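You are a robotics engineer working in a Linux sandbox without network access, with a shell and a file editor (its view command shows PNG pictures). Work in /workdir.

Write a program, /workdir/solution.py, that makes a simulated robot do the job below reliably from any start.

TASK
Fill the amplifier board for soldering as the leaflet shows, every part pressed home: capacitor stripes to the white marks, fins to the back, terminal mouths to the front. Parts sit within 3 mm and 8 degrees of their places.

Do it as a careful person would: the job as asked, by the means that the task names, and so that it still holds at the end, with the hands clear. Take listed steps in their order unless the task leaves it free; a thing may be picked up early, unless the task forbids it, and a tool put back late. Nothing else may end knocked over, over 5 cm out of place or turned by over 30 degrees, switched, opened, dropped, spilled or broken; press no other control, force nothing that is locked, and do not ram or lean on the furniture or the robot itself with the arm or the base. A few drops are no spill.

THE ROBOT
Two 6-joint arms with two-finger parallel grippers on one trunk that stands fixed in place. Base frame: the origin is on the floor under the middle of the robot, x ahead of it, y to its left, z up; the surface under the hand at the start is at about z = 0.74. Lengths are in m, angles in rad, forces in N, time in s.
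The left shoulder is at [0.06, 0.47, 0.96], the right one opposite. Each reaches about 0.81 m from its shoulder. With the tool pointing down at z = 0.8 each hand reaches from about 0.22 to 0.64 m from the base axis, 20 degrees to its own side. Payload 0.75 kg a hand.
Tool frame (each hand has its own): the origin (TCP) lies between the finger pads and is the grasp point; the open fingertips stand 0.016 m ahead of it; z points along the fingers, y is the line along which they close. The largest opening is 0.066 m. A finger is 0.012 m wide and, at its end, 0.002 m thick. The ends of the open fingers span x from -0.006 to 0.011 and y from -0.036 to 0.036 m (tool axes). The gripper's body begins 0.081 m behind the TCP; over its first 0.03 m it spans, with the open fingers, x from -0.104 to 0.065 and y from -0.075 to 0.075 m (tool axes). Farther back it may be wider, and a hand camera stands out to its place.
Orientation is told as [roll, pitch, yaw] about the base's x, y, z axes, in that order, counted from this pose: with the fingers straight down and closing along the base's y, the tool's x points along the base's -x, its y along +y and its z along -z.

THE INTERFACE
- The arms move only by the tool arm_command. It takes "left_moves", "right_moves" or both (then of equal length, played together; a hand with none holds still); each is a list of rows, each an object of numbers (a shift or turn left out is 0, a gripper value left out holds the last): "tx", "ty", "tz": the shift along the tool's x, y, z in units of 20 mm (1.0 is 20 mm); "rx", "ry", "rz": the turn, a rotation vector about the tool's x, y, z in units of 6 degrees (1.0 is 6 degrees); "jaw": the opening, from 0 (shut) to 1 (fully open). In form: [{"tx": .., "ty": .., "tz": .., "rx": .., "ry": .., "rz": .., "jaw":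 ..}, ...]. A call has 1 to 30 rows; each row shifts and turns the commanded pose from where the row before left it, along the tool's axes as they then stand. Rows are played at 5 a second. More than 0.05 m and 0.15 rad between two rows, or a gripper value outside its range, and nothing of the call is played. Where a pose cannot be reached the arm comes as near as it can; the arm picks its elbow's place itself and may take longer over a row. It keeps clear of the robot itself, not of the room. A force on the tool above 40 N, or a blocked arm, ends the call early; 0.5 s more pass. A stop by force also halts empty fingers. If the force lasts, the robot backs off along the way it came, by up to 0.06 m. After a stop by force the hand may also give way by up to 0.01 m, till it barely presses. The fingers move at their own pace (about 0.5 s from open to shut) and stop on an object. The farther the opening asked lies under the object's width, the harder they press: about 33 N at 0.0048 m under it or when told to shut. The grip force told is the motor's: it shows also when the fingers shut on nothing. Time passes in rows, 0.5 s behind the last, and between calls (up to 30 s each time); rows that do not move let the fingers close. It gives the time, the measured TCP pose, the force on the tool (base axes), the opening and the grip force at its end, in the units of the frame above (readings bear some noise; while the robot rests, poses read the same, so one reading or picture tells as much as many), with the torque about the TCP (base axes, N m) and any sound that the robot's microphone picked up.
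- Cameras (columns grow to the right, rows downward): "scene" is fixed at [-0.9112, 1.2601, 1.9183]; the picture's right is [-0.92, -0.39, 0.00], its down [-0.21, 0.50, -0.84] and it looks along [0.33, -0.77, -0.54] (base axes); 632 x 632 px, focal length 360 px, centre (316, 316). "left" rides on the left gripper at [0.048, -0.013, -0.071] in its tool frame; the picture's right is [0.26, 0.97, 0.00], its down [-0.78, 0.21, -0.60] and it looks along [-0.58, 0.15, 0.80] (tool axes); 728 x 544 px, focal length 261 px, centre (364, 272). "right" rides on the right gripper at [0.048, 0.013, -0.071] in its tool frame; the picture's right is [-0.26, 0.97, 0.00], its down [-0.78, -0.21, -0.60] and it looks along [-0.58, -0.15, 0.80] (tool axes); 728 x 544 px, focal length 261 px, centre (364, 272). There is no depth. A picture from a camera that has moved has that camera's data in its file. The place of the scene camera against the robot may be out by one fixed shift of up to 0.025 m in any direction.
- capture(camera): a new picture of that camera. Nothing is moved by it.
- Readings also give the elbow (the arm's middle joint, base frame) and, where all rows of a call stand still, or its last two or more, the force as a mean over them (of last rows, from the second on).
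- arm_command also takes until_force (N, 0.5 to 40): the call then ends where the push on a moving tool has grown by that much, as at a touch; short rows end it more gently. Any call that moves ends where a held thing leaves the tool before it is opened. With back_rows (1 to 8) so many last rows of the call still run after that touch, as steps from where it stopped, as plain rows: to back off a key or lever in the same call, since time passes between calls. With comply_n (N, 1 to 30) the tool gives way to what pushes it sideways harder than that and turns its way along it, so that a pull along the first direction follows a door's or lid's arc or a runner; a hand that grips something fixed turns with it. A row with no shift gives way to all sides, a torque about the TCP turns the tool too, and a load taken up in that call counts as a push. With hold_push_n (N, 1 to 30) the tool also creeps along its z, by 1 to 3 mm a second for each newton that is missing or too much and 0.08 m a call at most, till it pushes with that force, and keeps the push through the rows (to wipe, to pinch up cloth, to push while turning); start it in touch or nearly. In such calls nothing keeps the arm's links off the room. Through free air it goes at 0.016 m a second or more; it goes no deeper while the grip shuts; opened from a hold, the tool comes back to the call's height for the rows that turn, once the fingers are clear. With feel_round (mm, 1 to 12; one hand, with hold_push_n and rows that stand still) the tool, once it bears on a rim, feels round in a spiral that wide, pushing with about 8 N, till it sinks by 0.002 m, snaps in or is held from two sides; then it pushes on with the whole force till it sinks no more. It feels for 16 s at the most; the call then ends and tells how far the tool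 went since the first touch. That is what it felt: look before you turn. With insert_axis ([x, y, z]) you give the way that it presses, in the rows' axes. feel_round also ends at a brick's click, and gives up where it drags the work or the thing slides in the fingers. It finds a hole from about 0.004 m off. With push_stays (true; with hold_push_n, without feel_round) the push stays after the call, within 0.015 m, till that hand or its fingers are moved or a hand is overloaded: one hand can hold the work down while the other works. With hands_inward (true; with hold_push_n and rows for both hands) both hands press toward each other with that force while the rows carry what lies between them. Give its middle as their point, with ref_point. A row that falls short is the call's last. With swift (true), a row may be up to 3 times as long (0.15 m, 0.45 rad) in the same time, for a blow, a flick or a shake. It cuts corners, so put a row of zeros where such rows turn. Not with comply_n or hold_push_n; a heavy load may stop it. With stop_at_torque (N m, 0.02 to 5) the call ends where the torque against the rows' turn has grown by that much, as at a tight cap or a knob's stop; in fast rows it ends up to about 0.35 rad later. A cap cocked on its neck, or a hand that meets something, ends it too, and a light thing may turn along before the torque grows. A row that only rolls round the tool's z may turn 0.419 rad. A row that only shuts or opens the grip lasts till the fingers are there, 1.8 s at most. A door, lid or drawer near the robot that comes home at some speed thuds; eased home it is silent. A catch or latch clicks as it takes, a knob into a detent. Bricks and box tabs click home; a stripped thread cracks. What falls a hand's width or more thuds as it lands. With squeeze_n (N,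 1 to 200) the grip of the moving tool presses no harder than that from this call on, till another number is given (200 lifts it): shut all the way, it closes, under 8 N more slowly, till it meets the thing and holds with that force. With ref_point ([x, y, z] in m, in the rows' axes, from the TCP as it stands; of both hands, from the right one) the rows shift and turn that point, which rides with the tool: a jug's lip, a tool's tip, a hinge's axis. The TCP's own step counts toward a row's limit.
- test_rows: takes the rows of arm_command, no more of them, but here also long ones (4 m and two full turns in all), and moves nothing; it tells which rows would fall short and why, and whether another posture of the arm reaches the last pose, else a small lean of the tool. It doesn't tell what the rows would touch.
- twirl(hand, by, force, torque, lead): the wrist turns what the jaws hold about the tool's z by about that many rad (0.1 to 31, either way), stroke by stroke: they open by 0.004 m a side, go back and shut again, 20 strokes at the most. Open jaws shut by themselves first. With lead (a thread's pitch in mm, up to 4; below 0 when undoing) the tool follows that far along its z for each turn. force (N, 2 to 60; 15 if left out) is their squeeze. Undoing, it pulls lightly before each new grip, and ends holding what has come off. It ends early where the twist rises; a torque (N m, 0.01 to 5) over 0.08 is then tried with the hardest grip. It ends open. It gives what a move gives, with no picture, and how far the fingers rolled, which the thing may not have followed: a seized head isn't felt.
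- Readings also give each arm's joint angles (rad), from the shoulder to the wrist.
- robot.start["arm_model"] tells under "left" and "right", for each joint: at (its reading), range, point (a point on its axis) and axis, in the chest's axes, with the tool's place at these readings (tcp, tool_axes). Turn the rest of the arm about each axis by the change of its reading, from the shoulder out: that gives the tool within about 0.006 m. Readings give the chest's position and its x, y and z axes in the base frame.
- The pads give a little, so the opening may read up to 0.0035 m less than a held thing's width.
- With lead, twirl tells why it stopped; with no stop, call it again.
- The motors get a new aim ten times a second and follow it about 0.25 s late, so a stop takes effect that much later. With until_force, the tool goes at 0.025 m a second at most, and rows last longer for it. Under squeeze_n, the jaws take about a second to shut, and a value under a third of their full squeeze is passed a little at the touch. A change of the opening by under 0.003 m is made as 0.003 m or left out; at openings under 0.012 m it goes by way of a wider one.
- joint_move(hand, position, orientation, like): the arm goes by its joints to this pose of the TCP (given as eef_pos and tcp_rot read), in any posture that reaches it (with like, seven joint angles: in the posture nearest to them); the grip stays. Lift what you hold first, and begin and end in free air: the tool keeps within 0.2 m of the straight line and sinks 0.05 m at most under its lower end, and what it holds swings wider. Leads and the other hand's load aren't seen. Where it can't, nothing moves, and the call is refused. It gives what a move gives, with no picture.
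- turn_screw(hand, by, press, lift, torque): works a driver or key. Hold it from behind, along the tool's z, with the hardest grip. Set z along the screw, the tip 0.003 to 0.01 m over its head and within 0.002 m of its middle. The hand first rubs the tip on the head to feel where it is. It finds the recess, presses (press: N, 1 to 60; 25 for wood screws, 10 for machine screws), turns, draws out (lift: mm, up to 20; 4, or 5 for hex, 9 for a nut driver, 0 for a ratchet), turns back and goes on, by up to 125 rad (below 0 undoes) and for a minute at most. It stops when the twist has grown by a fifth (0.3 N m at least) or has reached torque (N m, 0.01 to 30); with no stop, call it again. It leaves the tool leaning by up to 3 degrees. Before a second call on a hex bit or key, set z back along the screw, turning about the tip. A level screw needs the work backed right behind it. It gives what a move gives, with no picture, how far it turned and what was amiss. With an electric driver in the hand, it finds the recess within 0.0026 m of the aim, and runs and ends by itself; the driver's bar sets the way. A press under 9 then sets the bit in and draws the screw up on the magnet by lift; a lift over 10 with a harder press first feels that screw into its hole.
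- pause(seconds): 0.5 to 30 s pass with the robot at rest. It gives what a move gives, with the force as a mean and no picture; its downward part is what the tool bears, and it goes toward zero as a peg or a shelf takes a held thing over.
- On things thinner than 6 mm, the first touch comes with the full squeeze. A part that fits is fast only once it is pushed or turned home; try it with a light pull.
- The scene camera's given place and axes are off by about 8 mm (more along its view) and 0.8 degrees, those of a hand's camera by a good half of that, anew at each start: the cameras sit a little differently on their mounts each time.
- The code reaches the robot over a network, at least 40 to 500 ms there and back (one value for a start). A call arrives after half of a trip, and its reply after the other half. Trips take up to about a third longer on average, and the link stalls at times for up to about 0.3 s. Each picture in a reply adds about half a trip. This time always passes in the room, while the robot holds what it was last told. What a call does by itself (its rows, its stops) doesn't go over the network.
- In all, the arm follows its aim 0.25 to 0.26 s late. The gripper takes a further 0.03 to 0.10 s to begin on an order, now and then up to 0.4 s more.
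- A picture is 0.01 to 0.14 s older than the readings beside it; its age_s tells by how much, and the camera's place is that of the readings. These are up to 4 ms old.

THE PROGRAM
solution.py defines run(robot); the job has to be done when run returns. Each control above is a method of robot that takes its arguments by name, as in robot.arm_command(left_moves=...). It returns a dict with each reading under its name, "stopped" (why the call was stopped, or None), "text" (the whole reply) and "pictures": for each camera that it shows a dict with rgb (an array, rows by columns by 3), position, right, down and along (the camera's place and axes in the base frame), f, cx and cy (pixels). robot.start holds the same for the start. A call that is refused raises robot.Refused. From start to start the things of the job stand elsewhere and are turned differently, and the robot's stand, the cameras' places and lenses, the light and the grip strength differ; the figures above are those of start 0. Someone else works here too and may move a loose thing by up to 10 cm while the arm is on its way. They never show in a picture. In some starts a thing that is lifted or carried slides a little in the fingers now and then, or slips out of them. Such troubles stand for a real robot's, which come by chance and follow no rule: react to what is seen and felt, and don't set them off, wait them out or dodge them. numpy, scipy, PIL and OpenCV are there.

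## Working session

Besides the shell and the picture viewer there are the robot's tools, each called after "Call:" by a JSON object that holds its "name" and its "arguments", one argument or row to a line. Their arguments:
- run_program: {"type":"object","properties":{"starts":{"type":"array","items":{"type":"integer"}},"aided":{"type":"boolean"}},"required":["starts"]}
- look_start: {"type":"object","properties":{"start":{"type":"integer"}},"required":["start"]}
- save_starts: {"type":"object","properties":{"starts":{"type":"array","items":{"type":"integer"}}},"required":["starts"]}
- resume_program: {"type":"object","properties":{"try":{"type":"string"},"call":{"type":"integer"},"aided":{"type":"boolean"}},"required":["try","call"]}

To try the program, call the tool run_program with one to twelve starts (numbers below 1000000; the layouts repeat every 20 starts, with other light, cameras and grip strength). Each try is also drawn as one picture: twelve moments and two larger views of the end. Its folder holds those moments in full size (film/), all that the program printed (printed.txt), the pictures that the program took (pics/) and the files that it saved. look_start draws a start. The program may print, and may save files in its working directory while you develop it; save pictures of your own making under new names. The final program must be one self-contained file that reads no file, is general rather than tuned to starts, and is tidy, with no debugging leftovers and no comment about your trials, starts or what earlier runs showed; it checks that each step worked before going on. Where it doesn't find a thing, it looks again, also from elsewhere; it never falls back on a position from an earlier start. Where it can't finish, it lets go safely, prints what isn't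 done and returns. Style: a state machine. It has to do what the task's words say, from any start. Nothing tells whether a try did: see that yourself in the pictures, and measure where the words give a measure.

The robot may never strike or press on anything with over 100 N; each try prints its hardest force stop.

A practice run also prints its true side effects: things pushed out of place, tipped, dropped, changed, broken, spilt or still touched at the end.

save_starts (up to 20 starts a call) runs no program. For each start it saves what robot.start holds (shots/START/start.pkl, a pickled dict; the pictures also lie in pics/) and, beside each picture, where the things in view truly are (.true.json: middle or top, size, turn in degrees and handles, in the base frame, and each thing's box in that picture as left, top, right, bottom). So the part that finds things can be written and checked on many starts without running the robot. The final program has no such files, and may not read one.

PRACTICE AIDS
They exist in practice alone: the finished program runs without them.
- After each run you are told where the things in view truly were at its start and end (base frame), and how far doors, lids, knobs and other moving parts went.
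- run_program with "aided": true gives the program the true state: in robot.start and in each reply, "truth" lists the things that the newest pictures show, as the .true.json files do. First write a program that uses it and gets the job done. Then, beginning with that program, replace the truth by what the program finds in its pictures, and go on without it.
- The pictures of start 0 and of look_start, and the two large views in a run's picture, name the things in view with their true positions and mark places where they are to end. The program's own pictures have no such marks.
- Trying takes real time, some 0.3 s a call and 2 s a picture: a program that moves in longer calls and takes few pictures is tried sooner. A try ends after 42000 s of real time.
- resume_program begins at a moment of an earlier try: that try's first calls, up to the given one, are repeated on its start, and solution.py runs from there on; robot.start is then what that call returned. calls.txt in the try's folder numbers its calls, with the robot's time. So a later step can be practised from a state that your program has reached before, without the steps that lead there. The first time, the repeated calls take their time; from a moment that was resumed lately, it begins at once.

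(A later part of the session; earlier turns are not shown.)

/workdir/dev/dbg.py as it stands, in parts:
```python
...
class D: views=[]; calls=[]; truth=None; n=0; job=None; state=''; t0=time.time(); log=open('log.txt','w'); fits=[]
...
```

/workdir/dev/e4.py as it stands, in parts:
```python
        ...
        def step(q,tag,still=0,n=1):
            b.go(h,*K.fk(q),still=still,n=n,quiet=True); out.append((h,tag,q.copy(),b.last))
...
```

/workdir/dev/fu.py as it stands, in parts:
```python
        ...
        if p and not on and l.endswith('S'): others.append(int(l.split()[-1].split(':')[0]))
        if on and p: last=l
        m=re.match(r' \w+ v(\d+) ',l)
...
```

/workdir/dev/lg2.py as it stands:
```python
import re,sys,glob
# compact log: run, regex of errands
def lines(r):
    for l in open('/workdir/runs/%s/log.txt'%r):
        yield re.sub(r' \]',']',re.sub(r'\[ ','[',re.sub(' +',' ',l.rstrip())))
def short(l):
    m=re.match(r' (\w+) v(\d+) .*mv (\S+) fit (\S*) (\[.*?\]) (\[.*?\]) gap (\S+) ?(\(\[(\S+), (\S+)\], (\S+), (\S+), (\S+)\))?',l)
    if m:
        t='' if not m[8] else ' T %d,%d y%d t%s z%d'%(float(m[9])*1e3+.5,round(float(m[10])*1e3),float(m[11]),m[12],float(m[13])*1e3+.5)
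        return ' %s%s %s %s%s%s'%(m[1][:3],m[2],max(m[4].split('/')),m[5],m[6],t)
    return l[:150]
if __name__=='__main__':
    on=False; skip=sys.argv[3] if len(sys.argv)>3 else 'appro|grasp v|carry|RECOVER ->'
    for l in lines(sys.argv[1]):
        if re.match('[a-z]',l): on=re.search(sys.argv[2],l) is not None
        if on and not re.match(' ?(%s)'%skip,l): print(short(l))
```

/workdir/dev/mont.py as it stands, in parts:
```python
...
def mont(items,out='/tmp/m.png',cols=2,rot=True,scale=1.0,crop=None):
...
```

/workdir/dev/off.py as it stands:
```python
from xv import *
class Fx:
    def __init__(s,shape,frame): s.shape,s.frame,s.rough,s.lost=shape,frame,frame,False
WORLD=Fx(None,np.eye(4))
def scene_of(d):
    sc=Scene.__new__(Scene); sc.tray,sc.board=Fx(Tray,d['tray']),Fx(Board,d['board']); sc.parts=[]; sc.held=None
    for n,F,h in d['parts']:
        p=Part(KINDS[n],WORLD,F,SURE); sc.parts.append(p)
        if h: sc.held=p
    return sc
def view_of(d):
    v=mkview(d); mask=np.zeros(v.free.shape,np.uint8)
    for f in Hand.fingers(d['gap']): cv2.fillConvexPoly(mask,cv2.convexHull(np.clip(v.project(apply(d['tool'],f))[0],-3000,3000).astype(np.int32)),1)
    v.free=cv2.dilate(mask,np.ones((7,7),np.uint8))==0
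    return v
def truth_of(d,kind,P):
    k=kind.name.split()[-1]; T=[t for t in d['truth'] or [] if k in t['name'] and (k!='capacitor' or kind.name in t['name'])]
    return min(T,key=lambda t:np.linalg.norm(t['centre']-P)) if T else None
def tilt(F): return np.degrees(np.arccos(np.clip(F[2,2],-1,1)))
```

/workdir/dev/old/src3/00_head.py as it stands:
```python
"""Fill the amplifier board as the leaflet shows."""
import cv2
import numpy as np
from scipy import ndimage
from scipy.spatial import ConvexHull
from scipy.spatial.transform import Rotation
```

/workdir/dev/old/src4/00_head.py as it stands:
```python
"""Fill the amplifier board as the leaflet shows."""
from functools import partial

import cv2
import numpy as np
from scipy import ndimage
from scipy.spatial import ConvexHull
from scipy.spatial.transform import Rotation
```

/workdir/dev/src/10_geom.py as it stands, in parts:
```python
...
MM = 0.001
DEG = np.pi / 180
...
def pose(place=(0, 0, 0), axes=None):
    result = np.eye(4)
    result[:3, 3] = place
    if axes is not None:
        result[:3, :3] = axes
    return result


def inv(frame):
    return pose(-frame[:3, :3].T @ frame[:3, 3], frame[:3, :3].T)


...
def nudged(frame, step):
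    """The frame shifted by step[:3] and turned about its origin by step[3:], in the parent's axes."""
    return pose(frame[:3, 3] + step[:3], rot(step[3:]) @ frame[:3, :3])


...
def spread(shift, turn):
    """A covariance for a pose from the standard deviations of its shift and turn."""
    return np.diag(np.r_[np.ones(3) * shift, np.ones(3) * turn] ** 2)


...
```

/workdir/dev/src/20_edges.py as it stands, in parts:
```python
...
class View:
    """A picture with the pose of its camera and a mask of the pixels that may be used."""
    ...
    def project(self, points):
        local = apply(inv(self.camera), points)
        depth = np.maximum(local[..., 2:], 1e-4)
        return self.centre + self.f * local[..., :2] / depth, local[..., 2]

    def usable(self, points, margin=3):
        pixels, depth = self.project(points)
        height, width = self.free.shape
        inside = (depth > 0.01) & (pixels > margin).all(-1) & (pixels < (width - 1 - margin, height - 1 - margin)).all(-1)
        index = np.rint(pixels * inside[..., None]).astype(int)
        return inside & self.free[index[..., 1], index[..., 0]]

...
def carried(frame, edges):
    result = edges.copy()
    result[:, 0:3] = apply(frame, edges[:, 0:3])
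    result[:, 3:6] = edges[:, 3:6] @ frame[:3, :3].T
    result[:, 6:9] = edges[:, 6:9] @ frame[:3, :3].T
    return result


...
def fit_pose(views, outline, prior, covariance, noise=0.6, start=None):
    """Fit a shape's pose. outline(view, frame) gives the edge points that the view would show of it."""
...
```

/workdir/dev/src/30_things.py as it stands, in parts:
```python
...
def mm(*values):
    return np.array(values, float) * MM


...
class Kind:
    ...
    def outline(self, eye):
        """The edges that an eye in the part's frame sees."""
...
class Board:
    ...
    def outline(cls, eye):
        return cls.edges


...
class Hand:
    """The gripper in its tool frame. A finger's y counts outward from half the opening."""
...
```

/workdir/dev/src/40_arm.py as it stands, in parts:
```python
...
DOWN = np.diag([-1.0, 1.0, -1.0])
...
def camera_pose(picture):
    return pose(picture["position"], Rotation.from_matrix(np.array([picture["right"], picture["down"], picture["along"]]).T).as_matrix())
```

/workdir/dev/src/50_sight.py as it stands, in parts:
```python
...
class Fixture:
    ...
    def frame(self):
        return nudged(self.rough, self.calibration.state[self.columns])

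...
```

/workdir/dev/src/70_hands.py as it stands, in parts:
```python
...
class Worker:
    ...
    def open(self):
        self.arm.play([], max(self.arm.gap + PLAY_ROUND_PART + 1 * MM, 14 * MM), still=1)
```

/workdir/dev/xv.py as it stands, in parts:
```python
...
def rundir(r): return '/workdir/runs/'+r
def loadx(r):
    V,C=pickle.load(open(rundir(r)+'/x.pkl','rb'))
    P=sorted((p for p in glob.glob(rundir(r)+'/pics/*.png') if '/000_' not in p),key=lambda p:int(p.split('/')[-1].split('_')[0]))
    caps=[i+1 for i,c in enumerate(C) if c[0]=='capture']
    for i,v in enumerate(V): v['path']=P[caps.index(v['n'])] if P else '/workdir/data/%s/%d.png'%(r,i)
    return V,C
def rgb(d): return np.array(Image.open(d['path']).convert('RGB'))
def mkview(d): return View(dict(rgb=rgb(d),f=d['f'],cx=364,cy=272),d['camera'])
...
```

Call:
{"name": "run_program", "arguments": {
  "starts": [308,313,317,320,321,322],
  "aided": true
}}

```text
start 308: the program ran to its end; ended at 553 s after 432 calls; force stops 1, the hardest at 49 N; side effects: none; picture: runs/030_start308/film.png
truly, at the start (base frame, m): big capacitor middle [0.64, 0.21, 0.782], turned -90.0 degrees; big capacitor middle [0.64, 0.35, 0.782], turned 90.0 degrees; medium capacitor middle [0.565, 0.21, 0.777], turned -90.0 degrees; medium capacitor middle [0.64, -0.35, 0.777], turned -90.0 degrees; slim capacitor middle [0.49, 0.28, 0.773], turned 90.0 degrees; cement resistor middle [0.49, 0.21, 0.774], turned -90.0 degrees; cement resistor middle [0.565, 0.28, 0.774], turned -90.0 degrees; cement resistor middle [0.49, -0.28, 0.774], turned -90.0 degrees; cement resistor middle [0.565, -0.35, 0.774], turned -90.0 degrees; copper coil middle [0.565, 0.35, 0.772], turned -90.0 degrees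; copper coil middle [0.565, -0.21, 0.772], turned -90.0 degrees; finned transistor middle [0.645, 0.28, 0.777], turned -90.0 degrees; finned transistor middle [0.645, -0.21, 0.777], turned -90.0 degrees; speaker relay middle [0.64, -0.28, 0.774], turned 90.0 degrees; bridge rectifier middle [0.49, 0.35, 0.772], turned -90.0 degrees; terminal block middle [0.49, -0.21, 0.771], turned -90.0 degrees
truly, at the end (base frame, m): big capacitor middle [0.64, 0.21, 0.782], turned -90.0 degrees; big capacitor middle [0.64, 0.35, 0.782], turned 90.0 degrees; medium capacitor middle [0.64, -0.35, 0.777], turned -90.0 degrees; slim capacitor middle [0.49, -0.35, 0.773], turned -90.0 degrees; cement resistor middle [0.49, -0.28, 0.774], turned -90.0 degrees; cement resistor middle [0.565, -0.35, 0.774], turned -90.0 degrees; copper coil middle [0.565, -0.21, 0.772], turned -90.0 degrees; finned transistor middle [0.645, 0.28, 0.777], turned -90.0 degrees; finned transistor middle [0.646, -0.21, 0.777], turned -90.0 degrees; speaker relay middle [0.64, -0.28, 0.774], turned 90.0 degrees; terminal block middle [0.49, -0.21, 0.771], turned -90.0 degrees; terminal block middle [0.565, -0.28, 0.771], turned 90.0 degrees; cartridge fuse middle [0.532, 0.118, 0.801], turned -91.0 degrees; cartridge fuse middle [0.532, 0.067, 0.801], turned -91.0 degrees
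push: the fuse isn't home
push: the fuse isn't home
push: the fuse isn't home
push: the fuse isn't home
Not pressed home: terminal block, terminal block, relay, rectifier, coil, coil, resistor, resistor, resistor, resistor, slim capacitor, slim capacitor, medium capacitor, medium capacitor, transistor, transistor, big capacitor, big capacitor.
calls 432 time 863

start 313: the program ran to its end; ended at 301 s after 225 calls; force stops 0; side effects: none; picture: runs/030_start313/film.png
truly, at the start (base frame, m): big capacitor middle [0.64, 0.21, 0.782], turned -90.0 degrees; big capacitor middle [0.64, 0.35, 0.782], turned 90.0 degrees; medium capacitor middle [0.565, 0.21, 0.777], turned -90.0 degrees; medium capacitor middle [0.64, -0.35, 0.777], turned -90.0 degrees; slim capacitor middle [0.49, 0.28, 0.773], turned 90.0 degrees; cement resistor middle [0.49, 0.21, 0.774], turned -90.0 degrees; cement resistor middle [0.565, 0.28, 0.774], turned -90.0 degrees; cement resistor middle [0.49, -0.28, 0.774], turned -90.0 degrees; cement resistor middle [0.565, -0.35, 0.774], turned -90.0 degrees; copper coil middle [0.565, 0.35, 0.772], turned -90.0 degrees; copper coil middle [0.565, -0.21, 0.772], turned -90.0 degrees; finned transistor middle [0.645, 0.28, 0.777], turned -90.0 degrees; finned transistor middle [0.645, -0.21, 0.777], turned -90.0 degrees; speaker relay middle [0.64, -0.28, 0.774], turned 90.0 degrees; terminal block middle [0.49, -0.21, 0.771], turned -90.0 degrees; terminal block middle [0.565, -0.28, 0.771], turned 90.0 degrees
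truly, at the end (base frame, m): big capacitor middle [0.64, 0.21, 0.782], turned -90.0 degrees; big capacitor middle [0.64, 0.35, 0.782], turned 90.0 degrees; medium capacitor middle [0.565, 0.21, 0.777], turned -90.0 degrees; medium capacitor middle [0.64, -0.35, 0.777], turned -90.0 degrees; slim capacitor middle [0.49, -0.35, 0.773], turned -90.0 degrees; cement resistor middle [0.49, 0.21, 0.774], turned -90.0 degrees; cement resistor middle [0.565, 0.28, 0.774], turned -90.0 degrees; cement resistor middle [0.49, -0.28, 0.774], turned -90.0 degrees; cement resistor middle [0.565, -0.35, 0.774], turned -90.0 degrees; copper coil middle [0.565, 0.35, 0.772], turned -90.0 degrees; finned transistor middle [0.645, 0.28, 0.777], turned -90.0 degrees; finned transistor middle [0.645, -0.21, 0.777], turned -90.0 degrees; speaker relay middle [0.64, -0.28, 0.774], turned 90.0 degrees; terminal block middle [0.49, -0.21, 0.771], turned -90.0 degrees; cartridge fuse middle [0.531, 0.113, 0.804], turned -90.0 degrees; cartridge fuse middle [0.531, 0.064, 0.802], turned -90.0 degrees
push: the fuse isn't home
push: the fuse isn't home
Not pressed home: fuse, terminal block, terminal block, relay, rectifier, coil, coil, resistor, resistor, resistor, resistor, slim capacitor, slim capacitor, medium capacitor, medium capacitor, transistor, transistor, big capacitor, big capacitor.
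calls 225 time 423

start 317: the program ran to its end; ended at 586 s after 516 calls; force stops 0; side effects: none; picture: runs/030_start317/film.png
truly, at the start (base frame, m): big capacitor middle [0.64, 0.21, 0.782], turned -90.0 degrees; big capacitor middle [0.64, 0.35, 0.782], turned 90.0 degrees; medium capacitor middle [0.565, 0.21, 0.777], turned -90.0 degrees; medium capacitor middle [0.64, -0.35, 0.777], turned -90.0 degrees; slim capacitor middle [0.49, 0.28, 0.773], turned 90.0 degrees; cement resistor middle [0.49, 0.21, 0.774], turned -90.0 degrees; cement resistor middle [0.565, 0.28, 0.774], turned -90.0 degrees; copper coil middle [0.565, 0.35, 0.772], turned -90.0 degrees; copper coil middle [0.565, -0.21, 0.772], turned -90.0 degrees; finned transistor middle [0.645, 0.28, 0.777], turned -90.0 degrees; finned transistor middle [0.645, -0.21, 0.777], turned -90.0 degrees; speaker relay middle [0.64, -0.28, 0.774], turned 90.0 degrees; bridge rectifier middle [0.49, 0.35, 0.772], turned -90.0 degrees; terminal block middle [0.49, -0.21, 0.771], turned -90.0 degrees; terminal block middle [0.565, -0.28, 0.771], turned 90.0 degrees; cartridge fuse middle [0.459, 0.045, 0.764], turned -90.0 degrees
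truly, at the end (base frame, m): big capacitor middle [0.64, 0.21, 0.782], turned -90.0 degrees; big capacitor middle [0.64, 0.35, 0.782], turned 90.0 degrees; medium capacitor middle [0.565, 0.21, 0.777], turned -90.0 degrees; medium capacitor middle [0.64, -0.35, 0.777], turned -90.0 degrees; slim capacitor middle [0.49, -0.35, 0.773], turned -90.0 degrees; cement resistor middle [0.49, 0.21, 0.774], turned -90.0 degrees; cement resistor middle [0.565, 0.28, 0.774], turned -90.0 degrees; cement resistor middle [0.49, -0.28, 0.774], turned -90.0 degrees; cement resistor middle [0.565, -0.35, 0.774], turned -90.0 degrees; copper coil middle [0.565, -0.21, 0.772], turned -90.0 degrees; finned transistor middle [0.646, 0.28, 0.777], turned -90.0 degrees; finned transistor middle [0.646, -0.21, 0.777], turned -90.0 degrees; speaker relay middle [0.64, -0.28, 0.774], turned 90.0 degrees; terminal block middle [0.49, -0.21, 0.771], turned -90.0 degrees; cartridge fuse middle [0.534, 0.114, 0.801], turned -90.0 degrees; cartridge fuse middle [0.533, 0.065, 0.803], turned -90.0 degrees
push: the fuse isn't home
push: the fuse isn't home
grasp: the fingers don't get down to the fuse
push: the fuse isn't home
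push: the fuse isn't home
push: the fuse isn't home
push: the fuse isn't home
Not pressed home: fuse, terminal block, terminal block, relay, rectifier, coil, coil, resistor, resistor, resistor, resistor, slim capacitor, slim capacitor, medium capacitor, medium capacitor, transistor, transistor, big capacitor, big capacitor.
calls 516 time 982

start 320: the program ran to its end; ended at 403 s after 320 calls; force stops 1, the hardest at 42 N; side effects: none; picture: runs/030_start320/film.png
truly, at the start (base frame, m): big capacitor middle [0.64, 0.21, 0.782], turned -90.0 degrees; big capacitor middle [0.64, 0.35, 0.782], turned 90.0 degrees; medium capacitor middle [0.565, 0.21, 0.777], turned -90.0 degrees; medium capacitor middle [0.64, -0.35, 0.777], turned -90.0 degrees; slim capacitor middle [0.49, 0.28, 0.773], turned 90.0 degrees; cement resistor middle [0.49, 0.21, 0.774], turned -90.0 degrees; cement resistor middle [0.565, 0.28, 0.774], turned -90.0 degrees; copper coil middle [0.565, 0.35, 0.772], turned -90.0 degrees; copper coil middle [0.565, -0.21, 0.772], turned -90.0 degrees; finned transistor middle [0.645, 0.28, 0.777], turned -90.0 degrees; finned transistor middle [0.645, -0.21, 0.777], turned -90.0 degrees; speaker relay middle [0.64, -0.28, 0.774], turned 90.0 degrees; bridge rectifier middle [0.49, 0.35, 0.772], turned -90.0 degrees; terminal block middle [0.49, -0.21, 0.771], turned -90.0 degrees; terminal block middle [0.565, -0.28, 0.771], turned 90.0 degrees; cartridge fuse middle [0.459, 0.045, 0.764], turned -90.0 degrees
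truly, at the end (base frame, m): big capacitor middle [0.64, 0.21, 0.782], turned -90.0 degrees; big capacitor middle [0.64, 0.35, 0.782], turned 90.0 degrees; medium capacitor middle [0.64, -0.35, 0.777], turned -90.0 degrees; slim capacitor middle [0.49, -0.35, 0.773], turned -90.0 degrees; cement resistor middle [0.565, -0.35, 0.774], turned -90.0 degrees; copper coil middle [0.565, 0.35, 0.772], turned -90.0 degrees; copper coil middle [0.565, -0.21, 0.772], turned -90.0 degrees; finned transistor middle [0.645, -0.21, 0.777], turned -90.0 degrees; speaker relay middle [0.64, -0.28, 0.774], turned 90.0 degrees; terminal block middle [0.49, -0.21, 0.771], turned -90.0 degrees; terminal block middle [0.565, -0.28, 0.771], turned 90.0 degrees; cartridge fuse middle [0.531, 0.116, 0.801], turned -90.0 degrees; cartridge fuse middle [0.531, 0.065, 0.801], turned -90.0 degrees
push: the fuse isn't home
push: the fuse isn't home
push: the fuse isn't home
push: the fuse isn't home
Not pressed home: terminal block, terminal block, relay, rectifier, coil, coil, resistor, resistor, resistor, resistor, slim capacitor, slim capacitor, medium capacitor, medium capacitor, transistor, transistor, big capacitor, big capacitor.
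calls 320 time 593

start 321: the program ran to its end; ended at 308 s after 254 calls; force stops 0; side effects: none; picture: runs/030_start321/film.png
truly, at the start (base frame, m): big capacitor middle [0.64, 0.21, 0.782], turned -90.0 degrees; big capacitor middle [0.64, 0.35, 0.782], turned 90.0 degrees; medium capacitor middle [0.565, 0.21, 0.777], turned -90.0 degrees; medium capacitor middle [0.64, -0.35, 0.777], turned -90.0 degrees; slim capacitor middle [0.49, 0.28, 0.773], turned 90.0 degrees; cement resistor middle [0.49, 0.21, 0.774], turned -90.0 degrees; cement resistor middle [0.565, 0.28, 0.774], turned -90.0 degrees; cement resistor middle [0.49, -0.28, 0.774], turned -90.0 degrees; copper coil middle [0.565, 0.35, 0.772], turned -90.0 degrees; copper coil middle [0.565, -0.21, 0.772], turned -90.0 degrees; finned transistor middle [0.645, 0.28, 0.777], turned -90.0 degrees; finned transistor middle [0.645, -0.21, 0.777], turned -90.0 degrees; speaker relay middle [0.64, -0.28, 0.774], turned 90.0 degrees; bridge rectifier middle [0.49, 0.35, 0.772], turned -90.0 degrees; terminal block middle [0.49, -0.21, 0.771], turned -90.0 degrees; terminal block middle [0.565, -0.28, 0.771], turned 90.0 degrees
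truly, at the end (base frame, m): big capacitor middle [0.64, 0.21, 0.782], turned -90.0 degrees; big capacitor middle [0.64, 0.35, 0.782], turned 90.0 degrees; medium capacitor middle [0.565, 0.21, 0.777], turned -90.0 degrees; medium capacitor middle [0.64, -0.35, 0.777], turned -90.0 degrees; slim capacitor middle [0.49, -0.35, 0.773], turned -90.0 degrees; cement resistor middle [0.49, 0.21, 0.774], turned -90.0 degrees; cement resistor middle [0.565, 0.28, 0.774], turned -90.0 degrees; cement resistor middle [0.565, -0.35, 0.774], turned -90.0 degrees; copper coil middle [0.565, 0.35, 0.772], turned -90.0 degrees; finned transistor middle [0.645, 0.28, 0.777], turned -90.0 degrees; finned transistor middle [0.645, -0.21, 0.777], turned -90.0 degrees; speaker relay middle [0.64, -0.28, 0.774], turned 90.0 degrees; bridge rectifier middle [0.49, 0.35, 0.772], turned -90.0 degrees; terminal block middle [0.49, -0.21, 0.771], turned -90.0 degrees; cartridge fuse middle [0.53, 0.117, 0.801], turned -90.0 degrees; cartridge fuse middle [0.53, 0.065, 0.801], turned -90.0 degrees
push: the fuse isn't home
push: the fuse isn't home
Not pressed home: terminal block, terminal block, relay, rectifier, coil, coil, resistor, resistor, resistor, resistor, slim capacitor, slim capacitor, medium capacitor, medium capacitor, transistor, transistor, big capacitor, big capacitor.
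calls 254 time 466

start 322: the program ran to its end; ended at 256 s after 211 calls; force stops 1, the hardest at 40 N; side effects: none; picture: runs/030_start322/film.png
truly, at the start (base frame, m): big capacitor middle [0.64, 0.21, 0.782], turned -90.0 degrees; big capacitor middle [0.64, 0.35, 0.782], turned 90.0 degrees; medium capacitor middle [0.565, 0.21, 0.777], turned -90.0 degrees; slim capacitor middle [0.49, 0.28, 0.773], turned 90.0 degrees; cement resistor middle [0.49, 0.21, 0.774], turned -90.0 degrees; cement resistor middle [0.565, 0.28, 0.774], turned -90.0 degrees; copper coil middle [0.565, 0.35, 0.772], turned -90.0 degrees; copper coil middle [0.565, -0.21, 0.772], turned -90.0 degrees; finned transistor middle [0.645, 0.28, 0.777], turned -90.0 degrees; finned transistor middle [0.645, -0.21, 0.777], turned -90.0 degrees; speaker relay middle [0.64, -0.28, 0.774], turned 90.0 degrees; bridge rectifier middle [0.49, 0.35, 0.772], turned -90.0 degrees; terminal block middle [0.49, -0.21, 0.771], turned -90.0 degrees; terminal block middle [0.565, -0.28, 0.771], turned 90.0 degrees; cartridge fuse middle [0.459, -0.045, 0.764], turned -90.0 degrees; bare amplifier board middle [0.575, 0.0, 0.779], turned -90.0 degrees
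truly, at the end (base frame, m): big capacitor middle [0.64, 0.21, 0.782], turned -90.0 degrees; big capacitor middle [0.64, 0.35, 0.782], turned 90.0 degrees; medium capacitor middle [0.565, 0.21, 0.777], turned -90.0 degrees; medium capacitor middle [0.64, -0.35, 0.777], turned -90.0 degrees; slim capacitor middle [0.49, -0.35, 0.773], turned -90.0 degrees; cement resistor middle [0.49, 0.21, 0.774], turned -90.0 degrees; cement resistor middle [0.565, 0.28, 0.774], turned -90.0 degrees; cement resistor middle [0.49, -0.28, 0.774], turned -90.0 degrees; cement resistor middle [0.565, -0.35, 0.774], turned -90.0 degrees; copper coil middle [0.565, 0.35, 0.772], turned -90.0 degrees; finned transistor middle [0.645, 0.28, 0.777], turned -90.0 degrees; finned transistor middle [0.645, -0.21, 0.777], turned -90.0 degrees; speaker relay middle [0.64, -0.28, 0.774], turned 90.0 degrees; bridge rectifier middle [0.49, 0.35, 0.772], turned -90.0 degrees; terminal block middle [0.49, -0.21, 0.771], turned -90.0 degrees; cartridge fuse middle [0.531, 0.064, 0.801], turned -90.0 degrees
push: the fuse isn't home
push: the fuse isn't home
Not pressed home: fuse, terminal block, terminal block, relay, rectifier, coil, coil, resistor, resistor, resistor, resistor, slim capacitor, slim capacitor, medium capacitor, medium capacitor, transistor, transistor, big capacitor, big capacitor.
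calls 211 time 394
```

```bash
cd /workdir/dev && sed -i "s/        if on and p: last=l/        if on and p: last=l\n        if on and l.startswith(' slide'): w=l.split(); o+=' ~%s\/%s,%s'%(w[1],w[3],w[5])/" fu.py && ./py fu.py 030; ./py lg2.py 030_start322 '^fuse .-43. 113' 'appro|land|grasp v|carry v|inser v' | cut -c1-170 | head -20
```

```text
308
   l12 |3.2>3.2@5 t4,5 s1 ~6.0/-3.0,-2.7 |P1.8>0.5@29 ~0.2/-3.0,-1.1 |P0.8>0.3@26
   l18 ~5.8/2.5,-3.1 |5.9>5.9@10 t5,8 s-5 ~7.5/3.4,-2.7 |5.9>6.3@10 t8,12 s-7 ~7.4/2.5,-4.8 |4.0>3.4@5 t5,5 s-0 |P2.2>0.1@29 ~6.9/-3.0,-2.7 |P0.5>0.4@23
   l18 ~3.9/2.5,-4.8 |3.9>1.5@22 t2,5 s3 ~3.8/-3.0,-2.3 |P-0.8>-2.4@10S
   l21 ~2.4/2.5,-1.9 |1.9>-0.8@14S   others 
313
   l6 |3.5>3.5@5 t4,5 s-2 |P1.8>-0.4@29 t0,5 s-7 ~5.0/3.0,-1.8 |P0.2>-0.6@29 t0,5 s-3
   l21 ~1.6/2.5,-2.1 |0.6>-1.3@22 t-0,1 s-2 |P-1.5>-1.5@5S   others 
317
   l6 |4.9>4.9@5 t4,5 s1 |P7.4>5.1@26 t0,5 s3 ~5.0/-3.0,-0.8 |P5.9>4.9@26 t0,5 s0
   l9 ~4.6/2.5,-3.2 |5.4>3.7@10 t4,4 s1 |P5.8>2.2@10S
   l18 ~5.3/2.5,-4.6 |4.7>2.2@22 t4,5 s2 ~9.7/-3.0,-3.2 |P5.5>4.3@26 t-0,5 s6 ~1.0/-3.0,-0.5 |P5.5>4.4@26 t-0,5 s6
   l21 ~5.1/2.5,-2.8 |4.8>4.3@10 t5,6 s-14 |P6.6>3.1@26 t-0,5 s7 ~3.4/-3.0,-0.9 |P5.6>4.9@26 t-0,5 s6   others 
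320
   l9 |3.4>3.4@5 t4,5 s-2 |P1.4>-0.8@29 ~5.3/3.0,-4.4 |P0.2>-0.6@26
   l6 ~0.0/2.5,-2.4 |2.8>-5.8@18 t0,5 s-7 ~2.7/3.0,-3.3 |P0.0>-0.7@26 ~4.7/3.0,-2.2 |P0.2>-0.4@26
   l6 ~1.6/2.5,-1.6 |2.8>-1.9@14S
   l18 ~2.3/2.5,-1.9 |2.6>-4.0@18S   others 
321
   l9 |4.0>4.0@5 |P1.2>-0.5@26 ~3.7/3.0,-2.7 |P-0.0>-0.7@26
   l6 ~2.5/2.5,-1.7 |3.5>-1.6@14S
   l18 ~1.1/2.5,-1.4 |3.3>1.3@22 t-0,0 s-4 ~3.4/3.0,-5.4 |P-4.1>-4.1@5S   others 
322
   l6 |4.8>4.8@5 t5,5 s1 |P2.0>0.3@26 t0,5 s3 |P0.8>0.2@23 t0,5 s-1
   l18 ~1.7/2.5,-0.9 |5.3>4.9@10 t3,7 s-5 ~2.1/3.4,-1.3 |4.4>-0.9@22 t-0,1 s-4 |P-1.8>-1.8@5S   others 
fuse [-43. 113.2] [-105.7 45.2] left hd -90 ln 6 h 5 -> board call 59 t 131
 inse 5:-0.0,-0.2,4.8(6)
 pre30 0.62 [0.7 -0.2 -1.1][-0.1 1.3 -0.3] T 531,114 y-90 t10 z800
 released unsnapped
 rel31 0.61 [-0.1 -0.3 -0.][-0.4 -0.1 -0.2] T 531,114 y-90 t10 z800
 pus32 0.69 [-0.3 1. 3.4][0.8 -0. 0.2] T 531,114 y-90 t10 z800
 ! 108 ['stopped in row 2 (left hand): the force on the tool passed its limit at 40 N (the readings are from after the stop); the commanded pose is no
 push hd -0 ln 6 h 15 5:1.0,-1.5,2.0(12) 10:0.6,-1.3,1.4(16) 15:0.4,-1.7,0.4(20) 19:0.4,-1.6,0.3(24) 23:0.3,-1.6,0.2(29) 26:0.3,-1.6,0.3(33)
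 pus33 0.61 [-0.3 0.7 0.9][3. -0. -1.7] T 531,114 y-90 t15 z795
 TROUBLE PUSH the fuse isn't home call 111
 RECOVER -> CHOOSE 114 home 0
 pus34 0.39 [0.4 -0.2 2.5][-0.3 0. 1.] T 531,114 y-90 t15 z795
 push hd 180 ln -0 h 15 5:-0.4,0.9,0.8(12) 10:-0.4,0.7,0.6(17) 15:-0.6,0.9,0.4(23) 19:-0.5,0.8,0.3(28) 23:-0.6,0.8,0.2(34)
 pus35 0.37 [0.3 -0.4 1.5][-0.8 0. 2.6] T 531,114 y-90 t14 z795
 TROUBLE PUSH the fuse isn't home call 139
 RECOVER -> CHOOSE 142 home 0
 PUSH -> CHOOSE 142 home 0
```

```bash
cd /workdir/dev && grep -E "push |slide|land" ../runs/030_start317/log.txt | cut -c1-150 | head -14; cat > t1.py <<'E'
from off import *
np.set_printoptions(precision=1,suppress=True)
for r in('029_start317','030_start317','029_start313','030_start313','029_start308','030_start308'):
    V,C=loadx(r); st=pickle.load(open('/workdir/shots/%d/start.pkl'%(int(r[-3:])%20),'rb'))
    for h in('left','right'):
        d=[d for d in V[:30] if d['hand']==h][-1]; print(r,h,d['mount'][:3,3]*1e3,end=' ')
    print()
E
./py t1.py
```

```text
     land [0.2 0.6 5.3] calls 14 1.9/0.9/0.6
   push  v32 0.69/0.80 mv 1.3 fit 0.67 [-0.2  2.   2.9] [ 1.  -0.   0.1] gap 9.4 ([0.531, 0.115], -90.0, 10, 0.799)
     land [-0.7 -0.   7.4] calls 11 2.4/1.4/0.7
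     push hd -0 ln 6 h 15 5:-0.7,-0.1,7.4(13) 10:-0.7,-0.0,7.1(15) 15:-0.6,-0.6,6.1(22) 19:-0.7,-0.8,5.3(27) 23:-0.7,-0.9,5.2(30) 26:-0.6,-1.1,5.1(37)
   push  v33 0.70/0.79 mv 0.8 fit 0.65 [-0.3  1.3  1. ] [ 2.9 -0.  -1.7] gap 9.4 ([0.531, 0.114], -90.0, 14, 0.795)
   push  v34 0.75/0.84 mv 1.0 fit 0.48 [0.1 1.1 0.8] [4.  0.  0.6] gap 8.8 ([0.531, 0.114], -90.0, 14, 0.795)
     land [0.2 0.2 5. ] calls 20 1.2/1.2/1.9/0.3
     slide 5.0 of -3.0 dz -0.8 in 4 
     land [-0.2 -0.5  6.2] calls 19 4.5/1.3/2.0/1.7/0.6
     push hd 180 ln -0 h 15 5:0.1,0.6,5.9(11) 10:-0.1,0.9,5.7(16) 15:0.0,0.7,5.6(20) 19:-0.3,0.8,5.2(28) 23:-0.4,0.9,5.0(33) 26:-0.5,0.8,4.9(39)
   push  v35 0.73/0.84 mv 0.3 fit 0.41 [0.1 0.5 0.6] [0.5 0.  0.4] gap 8.8 ([0.532, 0.114], -90.0, 14, 0.795)
     land [ 0.5 -0.1 10.5] calls 24 1.2/3.2/2.6/1.4/1.7/1.2/0.5
     slide 4.6 of 2.5 dz -3.2 in 3 
   push  v42 0.69/0.78 mv 2.2 fit 0.66 [-0.2  0.5  2.1] [ 1.  -0.   0.3] gap 9.4 ([0.532, 0.113], -90.0, 12, 0.799)
029_start317 left [ 51.5 -14.1 -81.4] 029_start317 right [ 53.   15.3 -81.6] 
030_start317 left [ 51.4 -11.6 -75.7] 030_start317 right [ 53.   15.4 -81.6] 
029_start313 left [ 49.7 -10.  -73.7] 029_start313 right [ 49.3  12.6 -70.8] 
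030_start313 left [ 49.8 -10.1 -73.7] 030_start313 right [ 49.5  15.3 -75.9] 
029_start308 left [ 43.2 -12.3 -67.7] 029_start308 right [ 50.7   8.2 -72.2] 
030_start308 left [ 43.2 -12.4 -67.8] 030_start308 right [ 50.7   8.2 -72.2] 
```

```bash
cd /workdir/dev && cat > t1.py <<'E'
from off import *
ims=[]
for r,h in(('029_start317','left'),('030_start317','left'),('029_start313','right'),('030_start313','right')):
    V,C=loadx(r); D=[d for d in V[:30] if d['hand']==h]; M=D[-1]['mount']; d=min(D[:6],key=lambda d:abs(d['gap']-.02))
    v=mkview(d); v.camera=M; im=((rgb(d)/255)**.5*255).astype(np.uint8); im=cv2.resize(im,None,fx=2,fy=2,interpolation=cv2.INTER_CUBIC)
    for p in v.project(Hand.outline(d['gap'])[::2,:3])[0]: cv2.circle(im,(int(2*p[0]+1),int(2*p[1]+1)),1,(255,0,0),-1)
    c=(2*v.project(mm(0,0,15))[0]).astype(int); ims.append((r[:3]+h,im[c[1]-30:c[1]+520,c[0]-200:c[0]+200][::-1,::-1].copy()))
    print(r,[np.round(d['mount'][:3,3]*1e3,1).tolist() for d in D[:6:2]])
mont(ims,cols=4,rot=False)
E
./py t1.py
```

```text
029_start317 [[51.7, -14.0, -81.8], [51.5, -14.0, -81.4], [51.6, -14.2, -81.5]]
030_start317 [[49.7, -9.0, -74.7], [49.9, -9.9, -75.3], [50.8, -10.1, -75.1]]
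029_start313 [[47.6, 10.5, -69.6], [48.1, 11.6, -70.8], [49.1, 11.8, -70.4]]
030_start313 [[49.5, 15.4, -76.2], [49.4, 15.4, -76.1], [49.5, 15.5, -76.1]]
```

View /tmp/m.png

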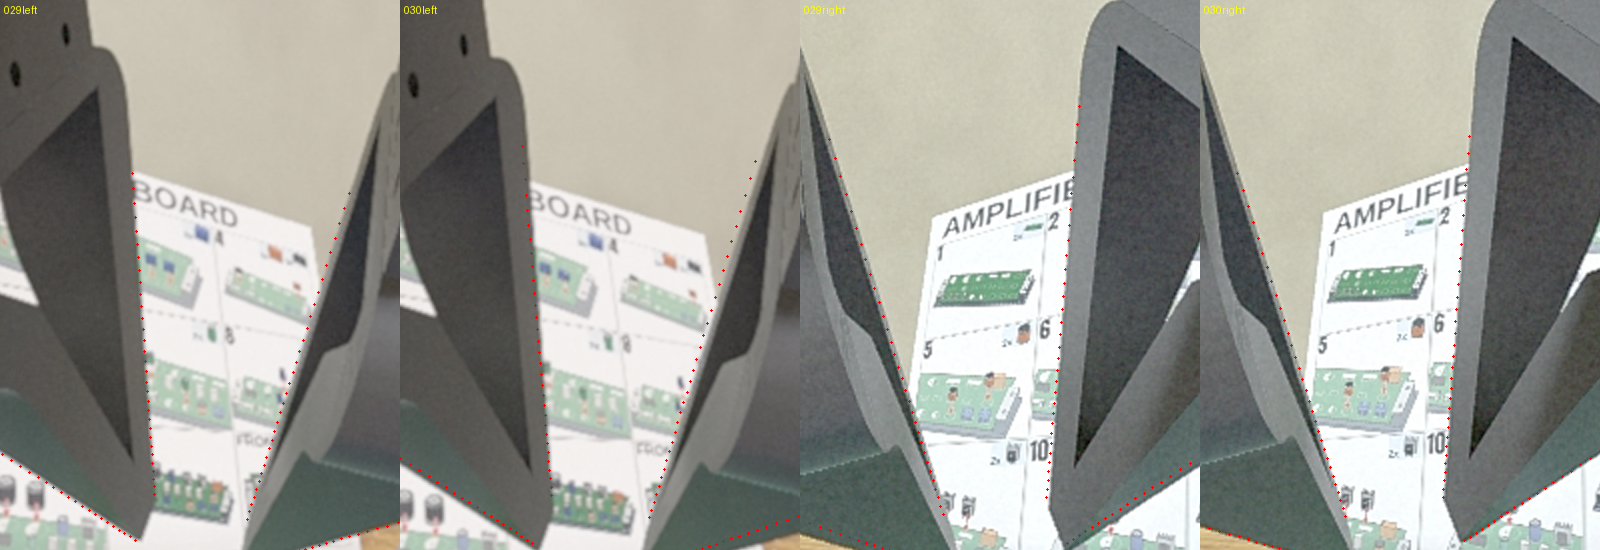

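```bash
cd /workdir/dev && cat > fg.py <<'E'
from off import *
import json
np.set_printoptions(precision=1,suppress=True,linewidth=200)
def finger_views(r,h):
    V,C=pickle.load(open(rundir(r)+'/x.pkl','rb'))
    P=sorted((p for p in glob.glob(rundir(r)+'/pics/*.png') if '/000_' not in p),key=lambda p:int(p.split('/')[-1].split('_')[0]))
    caps=[i for i,c in enumerate(C) if c[0]=='capture']; out=[]; end=[d for d in V if d['tag']=='SURVEY'][-1]['n']
    for i,p in zip(caps,P):
        if i<end and C[i][1]['camera']==h and not(C[i+1][0]=='capture'):
            c=next(C[j][2] for j in range(i,-1,-1) if h+'_eef_pos' in C[j][2]); J=json.load(open(p[:-3]+'json'))
            told=pose(c[h+'_eef_pos'],Rotation.from_euler('xyz',c[h+'_tcp_rot']).as_matrix()@DOWN)
            J['rgb']=np.array(Image.open(p).convert('RGB')); v=View(J,np.eye(4)); v.gap=c[h+'_finger_gap']; v.told=inv(told)@camera_pose(J); out.append(v)
    return out,[d for d in V if d['hand']==h][-1]['mount']
COV=2*spread(6*MM,.55*DEG)
def fit1(vs,told,start):
    pred=inv(told)
    def outline(view,step):
        rows=carried(step@pred,Hand.outline(view.gap)); return rows[view.usable(rows[:,0:3])]
    f=fit_pose(vs,outline,np.eye(4),COV,start=nudged(np.eye(4),start)); return f,inv(f.frame@pred)
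if __name__=='__main__':
  for r in sorted(x.split('/')[-1] for a in sys.argv[1:] for x in glob.glob('/workdir/runs/'+a)):
    for h in('left','right'):
        vs,M=finger_views(r,h); told=vs[0].told; S=np.vstack([np.zeros(6),np.random.default_rng(0).multivariate_normal(np.zeros(6),COV/2,11)])
        F=[fit1(vs[:1],told,s) for s in S]; b,B=max(F,key=lambda x:x[0].evidence)
        bad=[f.agreement for f,m in F if np.linalg.norm((m-B)[:3,3])>2*MM]
        print(r[-3:],h[0],len(vs),'best %.2f'%b.agreement,'hits',12-len(bad),'wrong max %.2f'%max(bad,default=0),'first %.2f'%F[0][0].agreement,'final-best',(M-B)[:3,3]*1e3,flush=True)
E
cat ../runs/030_start308/pics/004_left.json | head -c 400; echo; (./py fg.py '029_start30*' '029_start31[0-3]' > /tmp/a.txt &  ./py fg.py '029_start31[4-9]' '030_start317' > /tmp/b.txt; wait); cat /tmp/a.txt /tmp/b.txt
```

```text
{"position": [0.3952, 0.1651, 1.0424], "right": [0.1115, 0.9874, -0.1124], "down": [0.4938, 0.0431, 0.8685], "along": [0.8624, -0.1524, -0.4827], "f": 260.8, "cx": 364.0, "cy": 272.0, "age_s": 0.033}
308 l 7 best 0.89 hits 11 wrong max 0.05 first 0.89 final-best [-0.   0.2  1.4]
308 r 7 best 0.86 hits 10 wrong max 0.66 first 0.86 final-best [ 0.2 -0.1  1. ]
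309 l 7 best 0.86 hits 10 wrong max 0.61 first 0.86 final-best [-0.1 -0.   1.2]
309 r 7 best 0.89 hits 9 wrong max 0.84 first 0.89 final-best [ 0.4 -0.3  1.4]
310 l 7 best 0.90 hits 10 wrong max 0.65 first 0.90 final-best [0.2 0.2 0.7]
310 r 7 best 0.86 hits 11 wrong max 0.42 first 0.86 final-best [-0.  -0.   1.1]
311 l 7 best 0.85 hits 12 wrong max 0.00 first 0.85 final-best [0.2 0.2 2.1]
311 r 7 best 0.91 hits 8 wrong max 0.74 first 0.91 final-best [ 0.  -0.1  1.8]
312 l 7 best 0.93 hits 11 wrong max 0.04 first 0.93 final-best [-0.1  0.   1. ]
312 r 7 best 0.89 hits 11 wrong max 0.06 first 0.89 final-best [0.1 0.1 0.8]
313 l 7 best 0.89 hits 12 wrong max 0.00 first 0.89 final-best [ 0.1 -0.1  1. ]
313 r 7 best 0.91 hits 8 wrong max 0.87 first 0.91 final-best [ 0.8 -2.3  4.2]
314 l 7 best 0.89 hits 10 wrong max 0.86 first 0.89 final-best [0.1 0.2 0.7]
314 r 7 best 0.86 hits 11 wrong max 0.61 first 0.86 final-best [ 0.1 -0.1  1.2]
315 l 7 best 0.89 hits 11 wrong max 0.53 first 0.89 final-best [0.2 0.1 1.2]
315 r 7 best 0.92 hits 9 wrong max 0.86 first 0.92 final-best [-0.  -0.1  1.2]
316 l 7 best 0.92 hits 12 wrong max 0.00 first 0.92 final-best [ 0.2 -0.   0.9]
316 r 7 best 0.88 hits 9 wrong max 0.82 first 0.87 final-best [ 0.1 -0.3  0.9]
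317 l 7 best 0.87 hits 9 wrong max 0.82 first 0.87 final-best [-0.1  0.   0.9]
317 r 7 best 0.91 hits 8 wrong max 0.88 first 0.91 final-best [ 0.4 -0.   0.9]
318 l 7 best 0.91 hits 7 wrong max 0.85 first 0.91 final-best [-0.1  0.2  1. ]
318 r 7 best 0.87 hits 11 wrong max 0.29 first 0.87 final-best [-0.1 -0.2  1.4]
319 l 7 best 0.94 hits 9 wrong max 0.87 first 0.94 final-best [-0.1  0.   0.8]
319 r 7 best 0.86 hits 11 wrong max 0.32 first 0.86 final-best [-0.   0.   1.4]
317 l 7 best 0.87 hits 10 wrong max 0.82 first 0.87 final-best [0.5 2.  4.8]
317 r 7 best 0.90 hits 8 wrong max 0.87 first 0.90 final-best [0.1 0.  0.5]
```

```bash
cd /workdir/dev && cat > fg2.py <<'E'
from fg import *
o=Hand.outline
for r in sorted(x.split('/')[-1] for a in sys.argv[1:] for x in glob.glob('/workdir/runs/'+a)):
    for h in('left','right'):
        vs,M=finger_views(r,h); told=vs[0].told; S=np.vstack([np.zeros(6),np.random.default_rng(0).multivariate_normal(np.zeros(6),COV/2,11)]); s=r[-3:]+h[0]
        for k in(.3,.15):
            def ol(gap): e=o(gap); e[:,9:12]*=k; return e
            Hand.outline=ol
            F=[fit1(vs[:1],told,s) for s in S]; b,B=max(F,key=lambda x:x[0].evidence)
            bad=[f.agreement for f,m in F if np.linalg.norm((m-B)[:3,3])>2*MM]
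            s+=' | %.2f %d %.2f %s'%(b.agreement,12-len(bad),max(bad,default=0),(M-B)[:3,3]*1e3)
            if k==.3: s+=' min %.2f'%min(fit1([v],B,np.zeros(6))[0].agreement for v in vs)
        print(s,flush=True)
E
(./py fg2.py '029_start30*' '029_start31[0-3]' > /tmp/a.txt &  ./py fg2.py '029_start31[4-9]' > /tmp/b.txt; wait); cat /tmp/a.txt /tmp/b.txt
```

```text
308l | 0.74 11 0.24 [-0.   0.2  1.4] min 0.61 | 0.50 11 0.16 [-0.   0.2  1.4]
308r | 0.71 12 0.00 [ 0.2 -0.   1. ] min 0.66 | 0.47 12 0.00 [ 0.2 -0.   1. ]
309l | 0.70 11 0.01 [-0.2 -0.   1.1] min 0.61 | 0.47 11 0.00 [-0.2 -0.   1.1]
309r | 0.69 10 0.61 [ 0.4 -0.3  1.4] min 0.60 | 0.42 11 0.34 [ 0.4 -0.2  1.4]
310l | 0.75 11 0.03 [0.2 0.3 0.7] min 0.69 | 0.51 11 0.01 [0.2 0.3 0.7]
310r | 0.71 12 0.00 [-0.   0.   1.1] min 0.66 | 0.47 11 0.32 [-0.   0.   1.1]
311l | 0.63 12 0.00 [0.2 0.2 2.1] min 0.51 | 0.37 12 0.00 [0.2 0.1 2.1]
311r | 0.76 9 0.62 [ 0.  -0.1  1.8] min 0.57 | 0.52 9 0.43 [ 0.  -0.1  1.8]
312l | 0.75 11 0.35 [-0.1  0.   1. ] min 0.57 | 0.48 11 0.32 [-0.1  0.   1. ]
312r | 0.73 11 0.24 [0.1 0.1 0.8] min 0.69 | 0.49 11 0.21 [0.1 0.1 0.8]
313l | 0.72 12 0.00 [ 0.1 -0.   1. ] min 0.57 | 0.46 12 0.00 [ 0.1 -0.   1. ]
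313r | 0.76 9 0.70 [ 0.8 -2.3  4.2] min 0.68 | 0.53 12 0.00 [ 0.8 -2.3  4.2]
314l | 0.76 12 0.00 [0.1 0.2 0.7] min 0.63 | 0.54 12 0.00 [0.1 0.2 0.7]
314r | 0.72 11 0.49 [ 0.1 -0.1  1.2] min 0.68 | 0.49 11 0.27 [ 0.1 -0.1  1.2]
315l | 0.71 11 0.43 [0.2 0.1 1.2] min 0.59 | 0.45 11 0.36 [0.2 0.1 1.2]
315r | 0.75 9 0.67 [-0.  -0.1  1.2] min 0.62 | 0.50 9 0.41 [-0.  -0.   1.2]
316l | 0.78 11 0.45 [ 0.2 -0.   0.9] min 0.62 | 0.55 11 0.35 [ 0.2 -0.1  0.9]
316r | 0.76 11 0.66 [ 0.1 -0.3  0.9] min 0.69 | 0.54 11 0.48 [ 0.1 -0.3  0.9]
317l | 0.66 12 0.00 [-0.1  0.   0.9] min 0.50 | 0.39 12 0.00 [-0.1  0.1  0.9]
317r | 0.72 10 0.67 [ 0.4 -0.   0.9] min 0.60 | 0.46 10 0.39 [ 0.3 -0.   0.8]
318l | 0.68 10 0.59 [-0.1  0.2  1. ] min 0.48 | 0.40 10 0.31 [-0.1  0.2  1. ]
318r | 0.72 11 0.24 [-0.1 -0.2  1.4] min 0.66 | 0.48 11 0.16 [-0.1 -0.2  1.4]
319l | 0.81 11 0.63 [-0.1  0.   0.8] min 0.62 | 0.57 12 0.00 [-0.1  0.   0.8]
319r | 0.72 11 0.47 [-0.   0.   1.4] min 0.72 | 0.50 11 0.34 [-0.   0.   1.4]
```

```bash
cd /workdir/dev && wc -l src/* && cat mk.sh && cat src/00_head.py
```

```text
    12 src/00_head.py
    54 src/10_geom.py
   290 src/20_edges.py
   238 src/30_things.py
   332 src/40_arm.py
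   296 src/50_sight.py
   124 src/55_fallen.py
   288 src/60_grips.py
   288 src/70_hands.py
   451 src/80_job.py
  2373 total
#!/bin/bash
cd /workdir/dev; cat src/*.py "$@" > ../solution.py; cd ..; python3 -c "import solution"
"""Fill the amplifier board as the leaflet shows."""
from enum import Enum, auto
from functools import lru_cache, partial
from itertools import product

import cv2
import numpy as np
from scipy import ndimage
from scipy.optimize import linear_sum_assignment
from scipy.spatial import ConvexHull
from scipy.spatial.transform import Rotation
```

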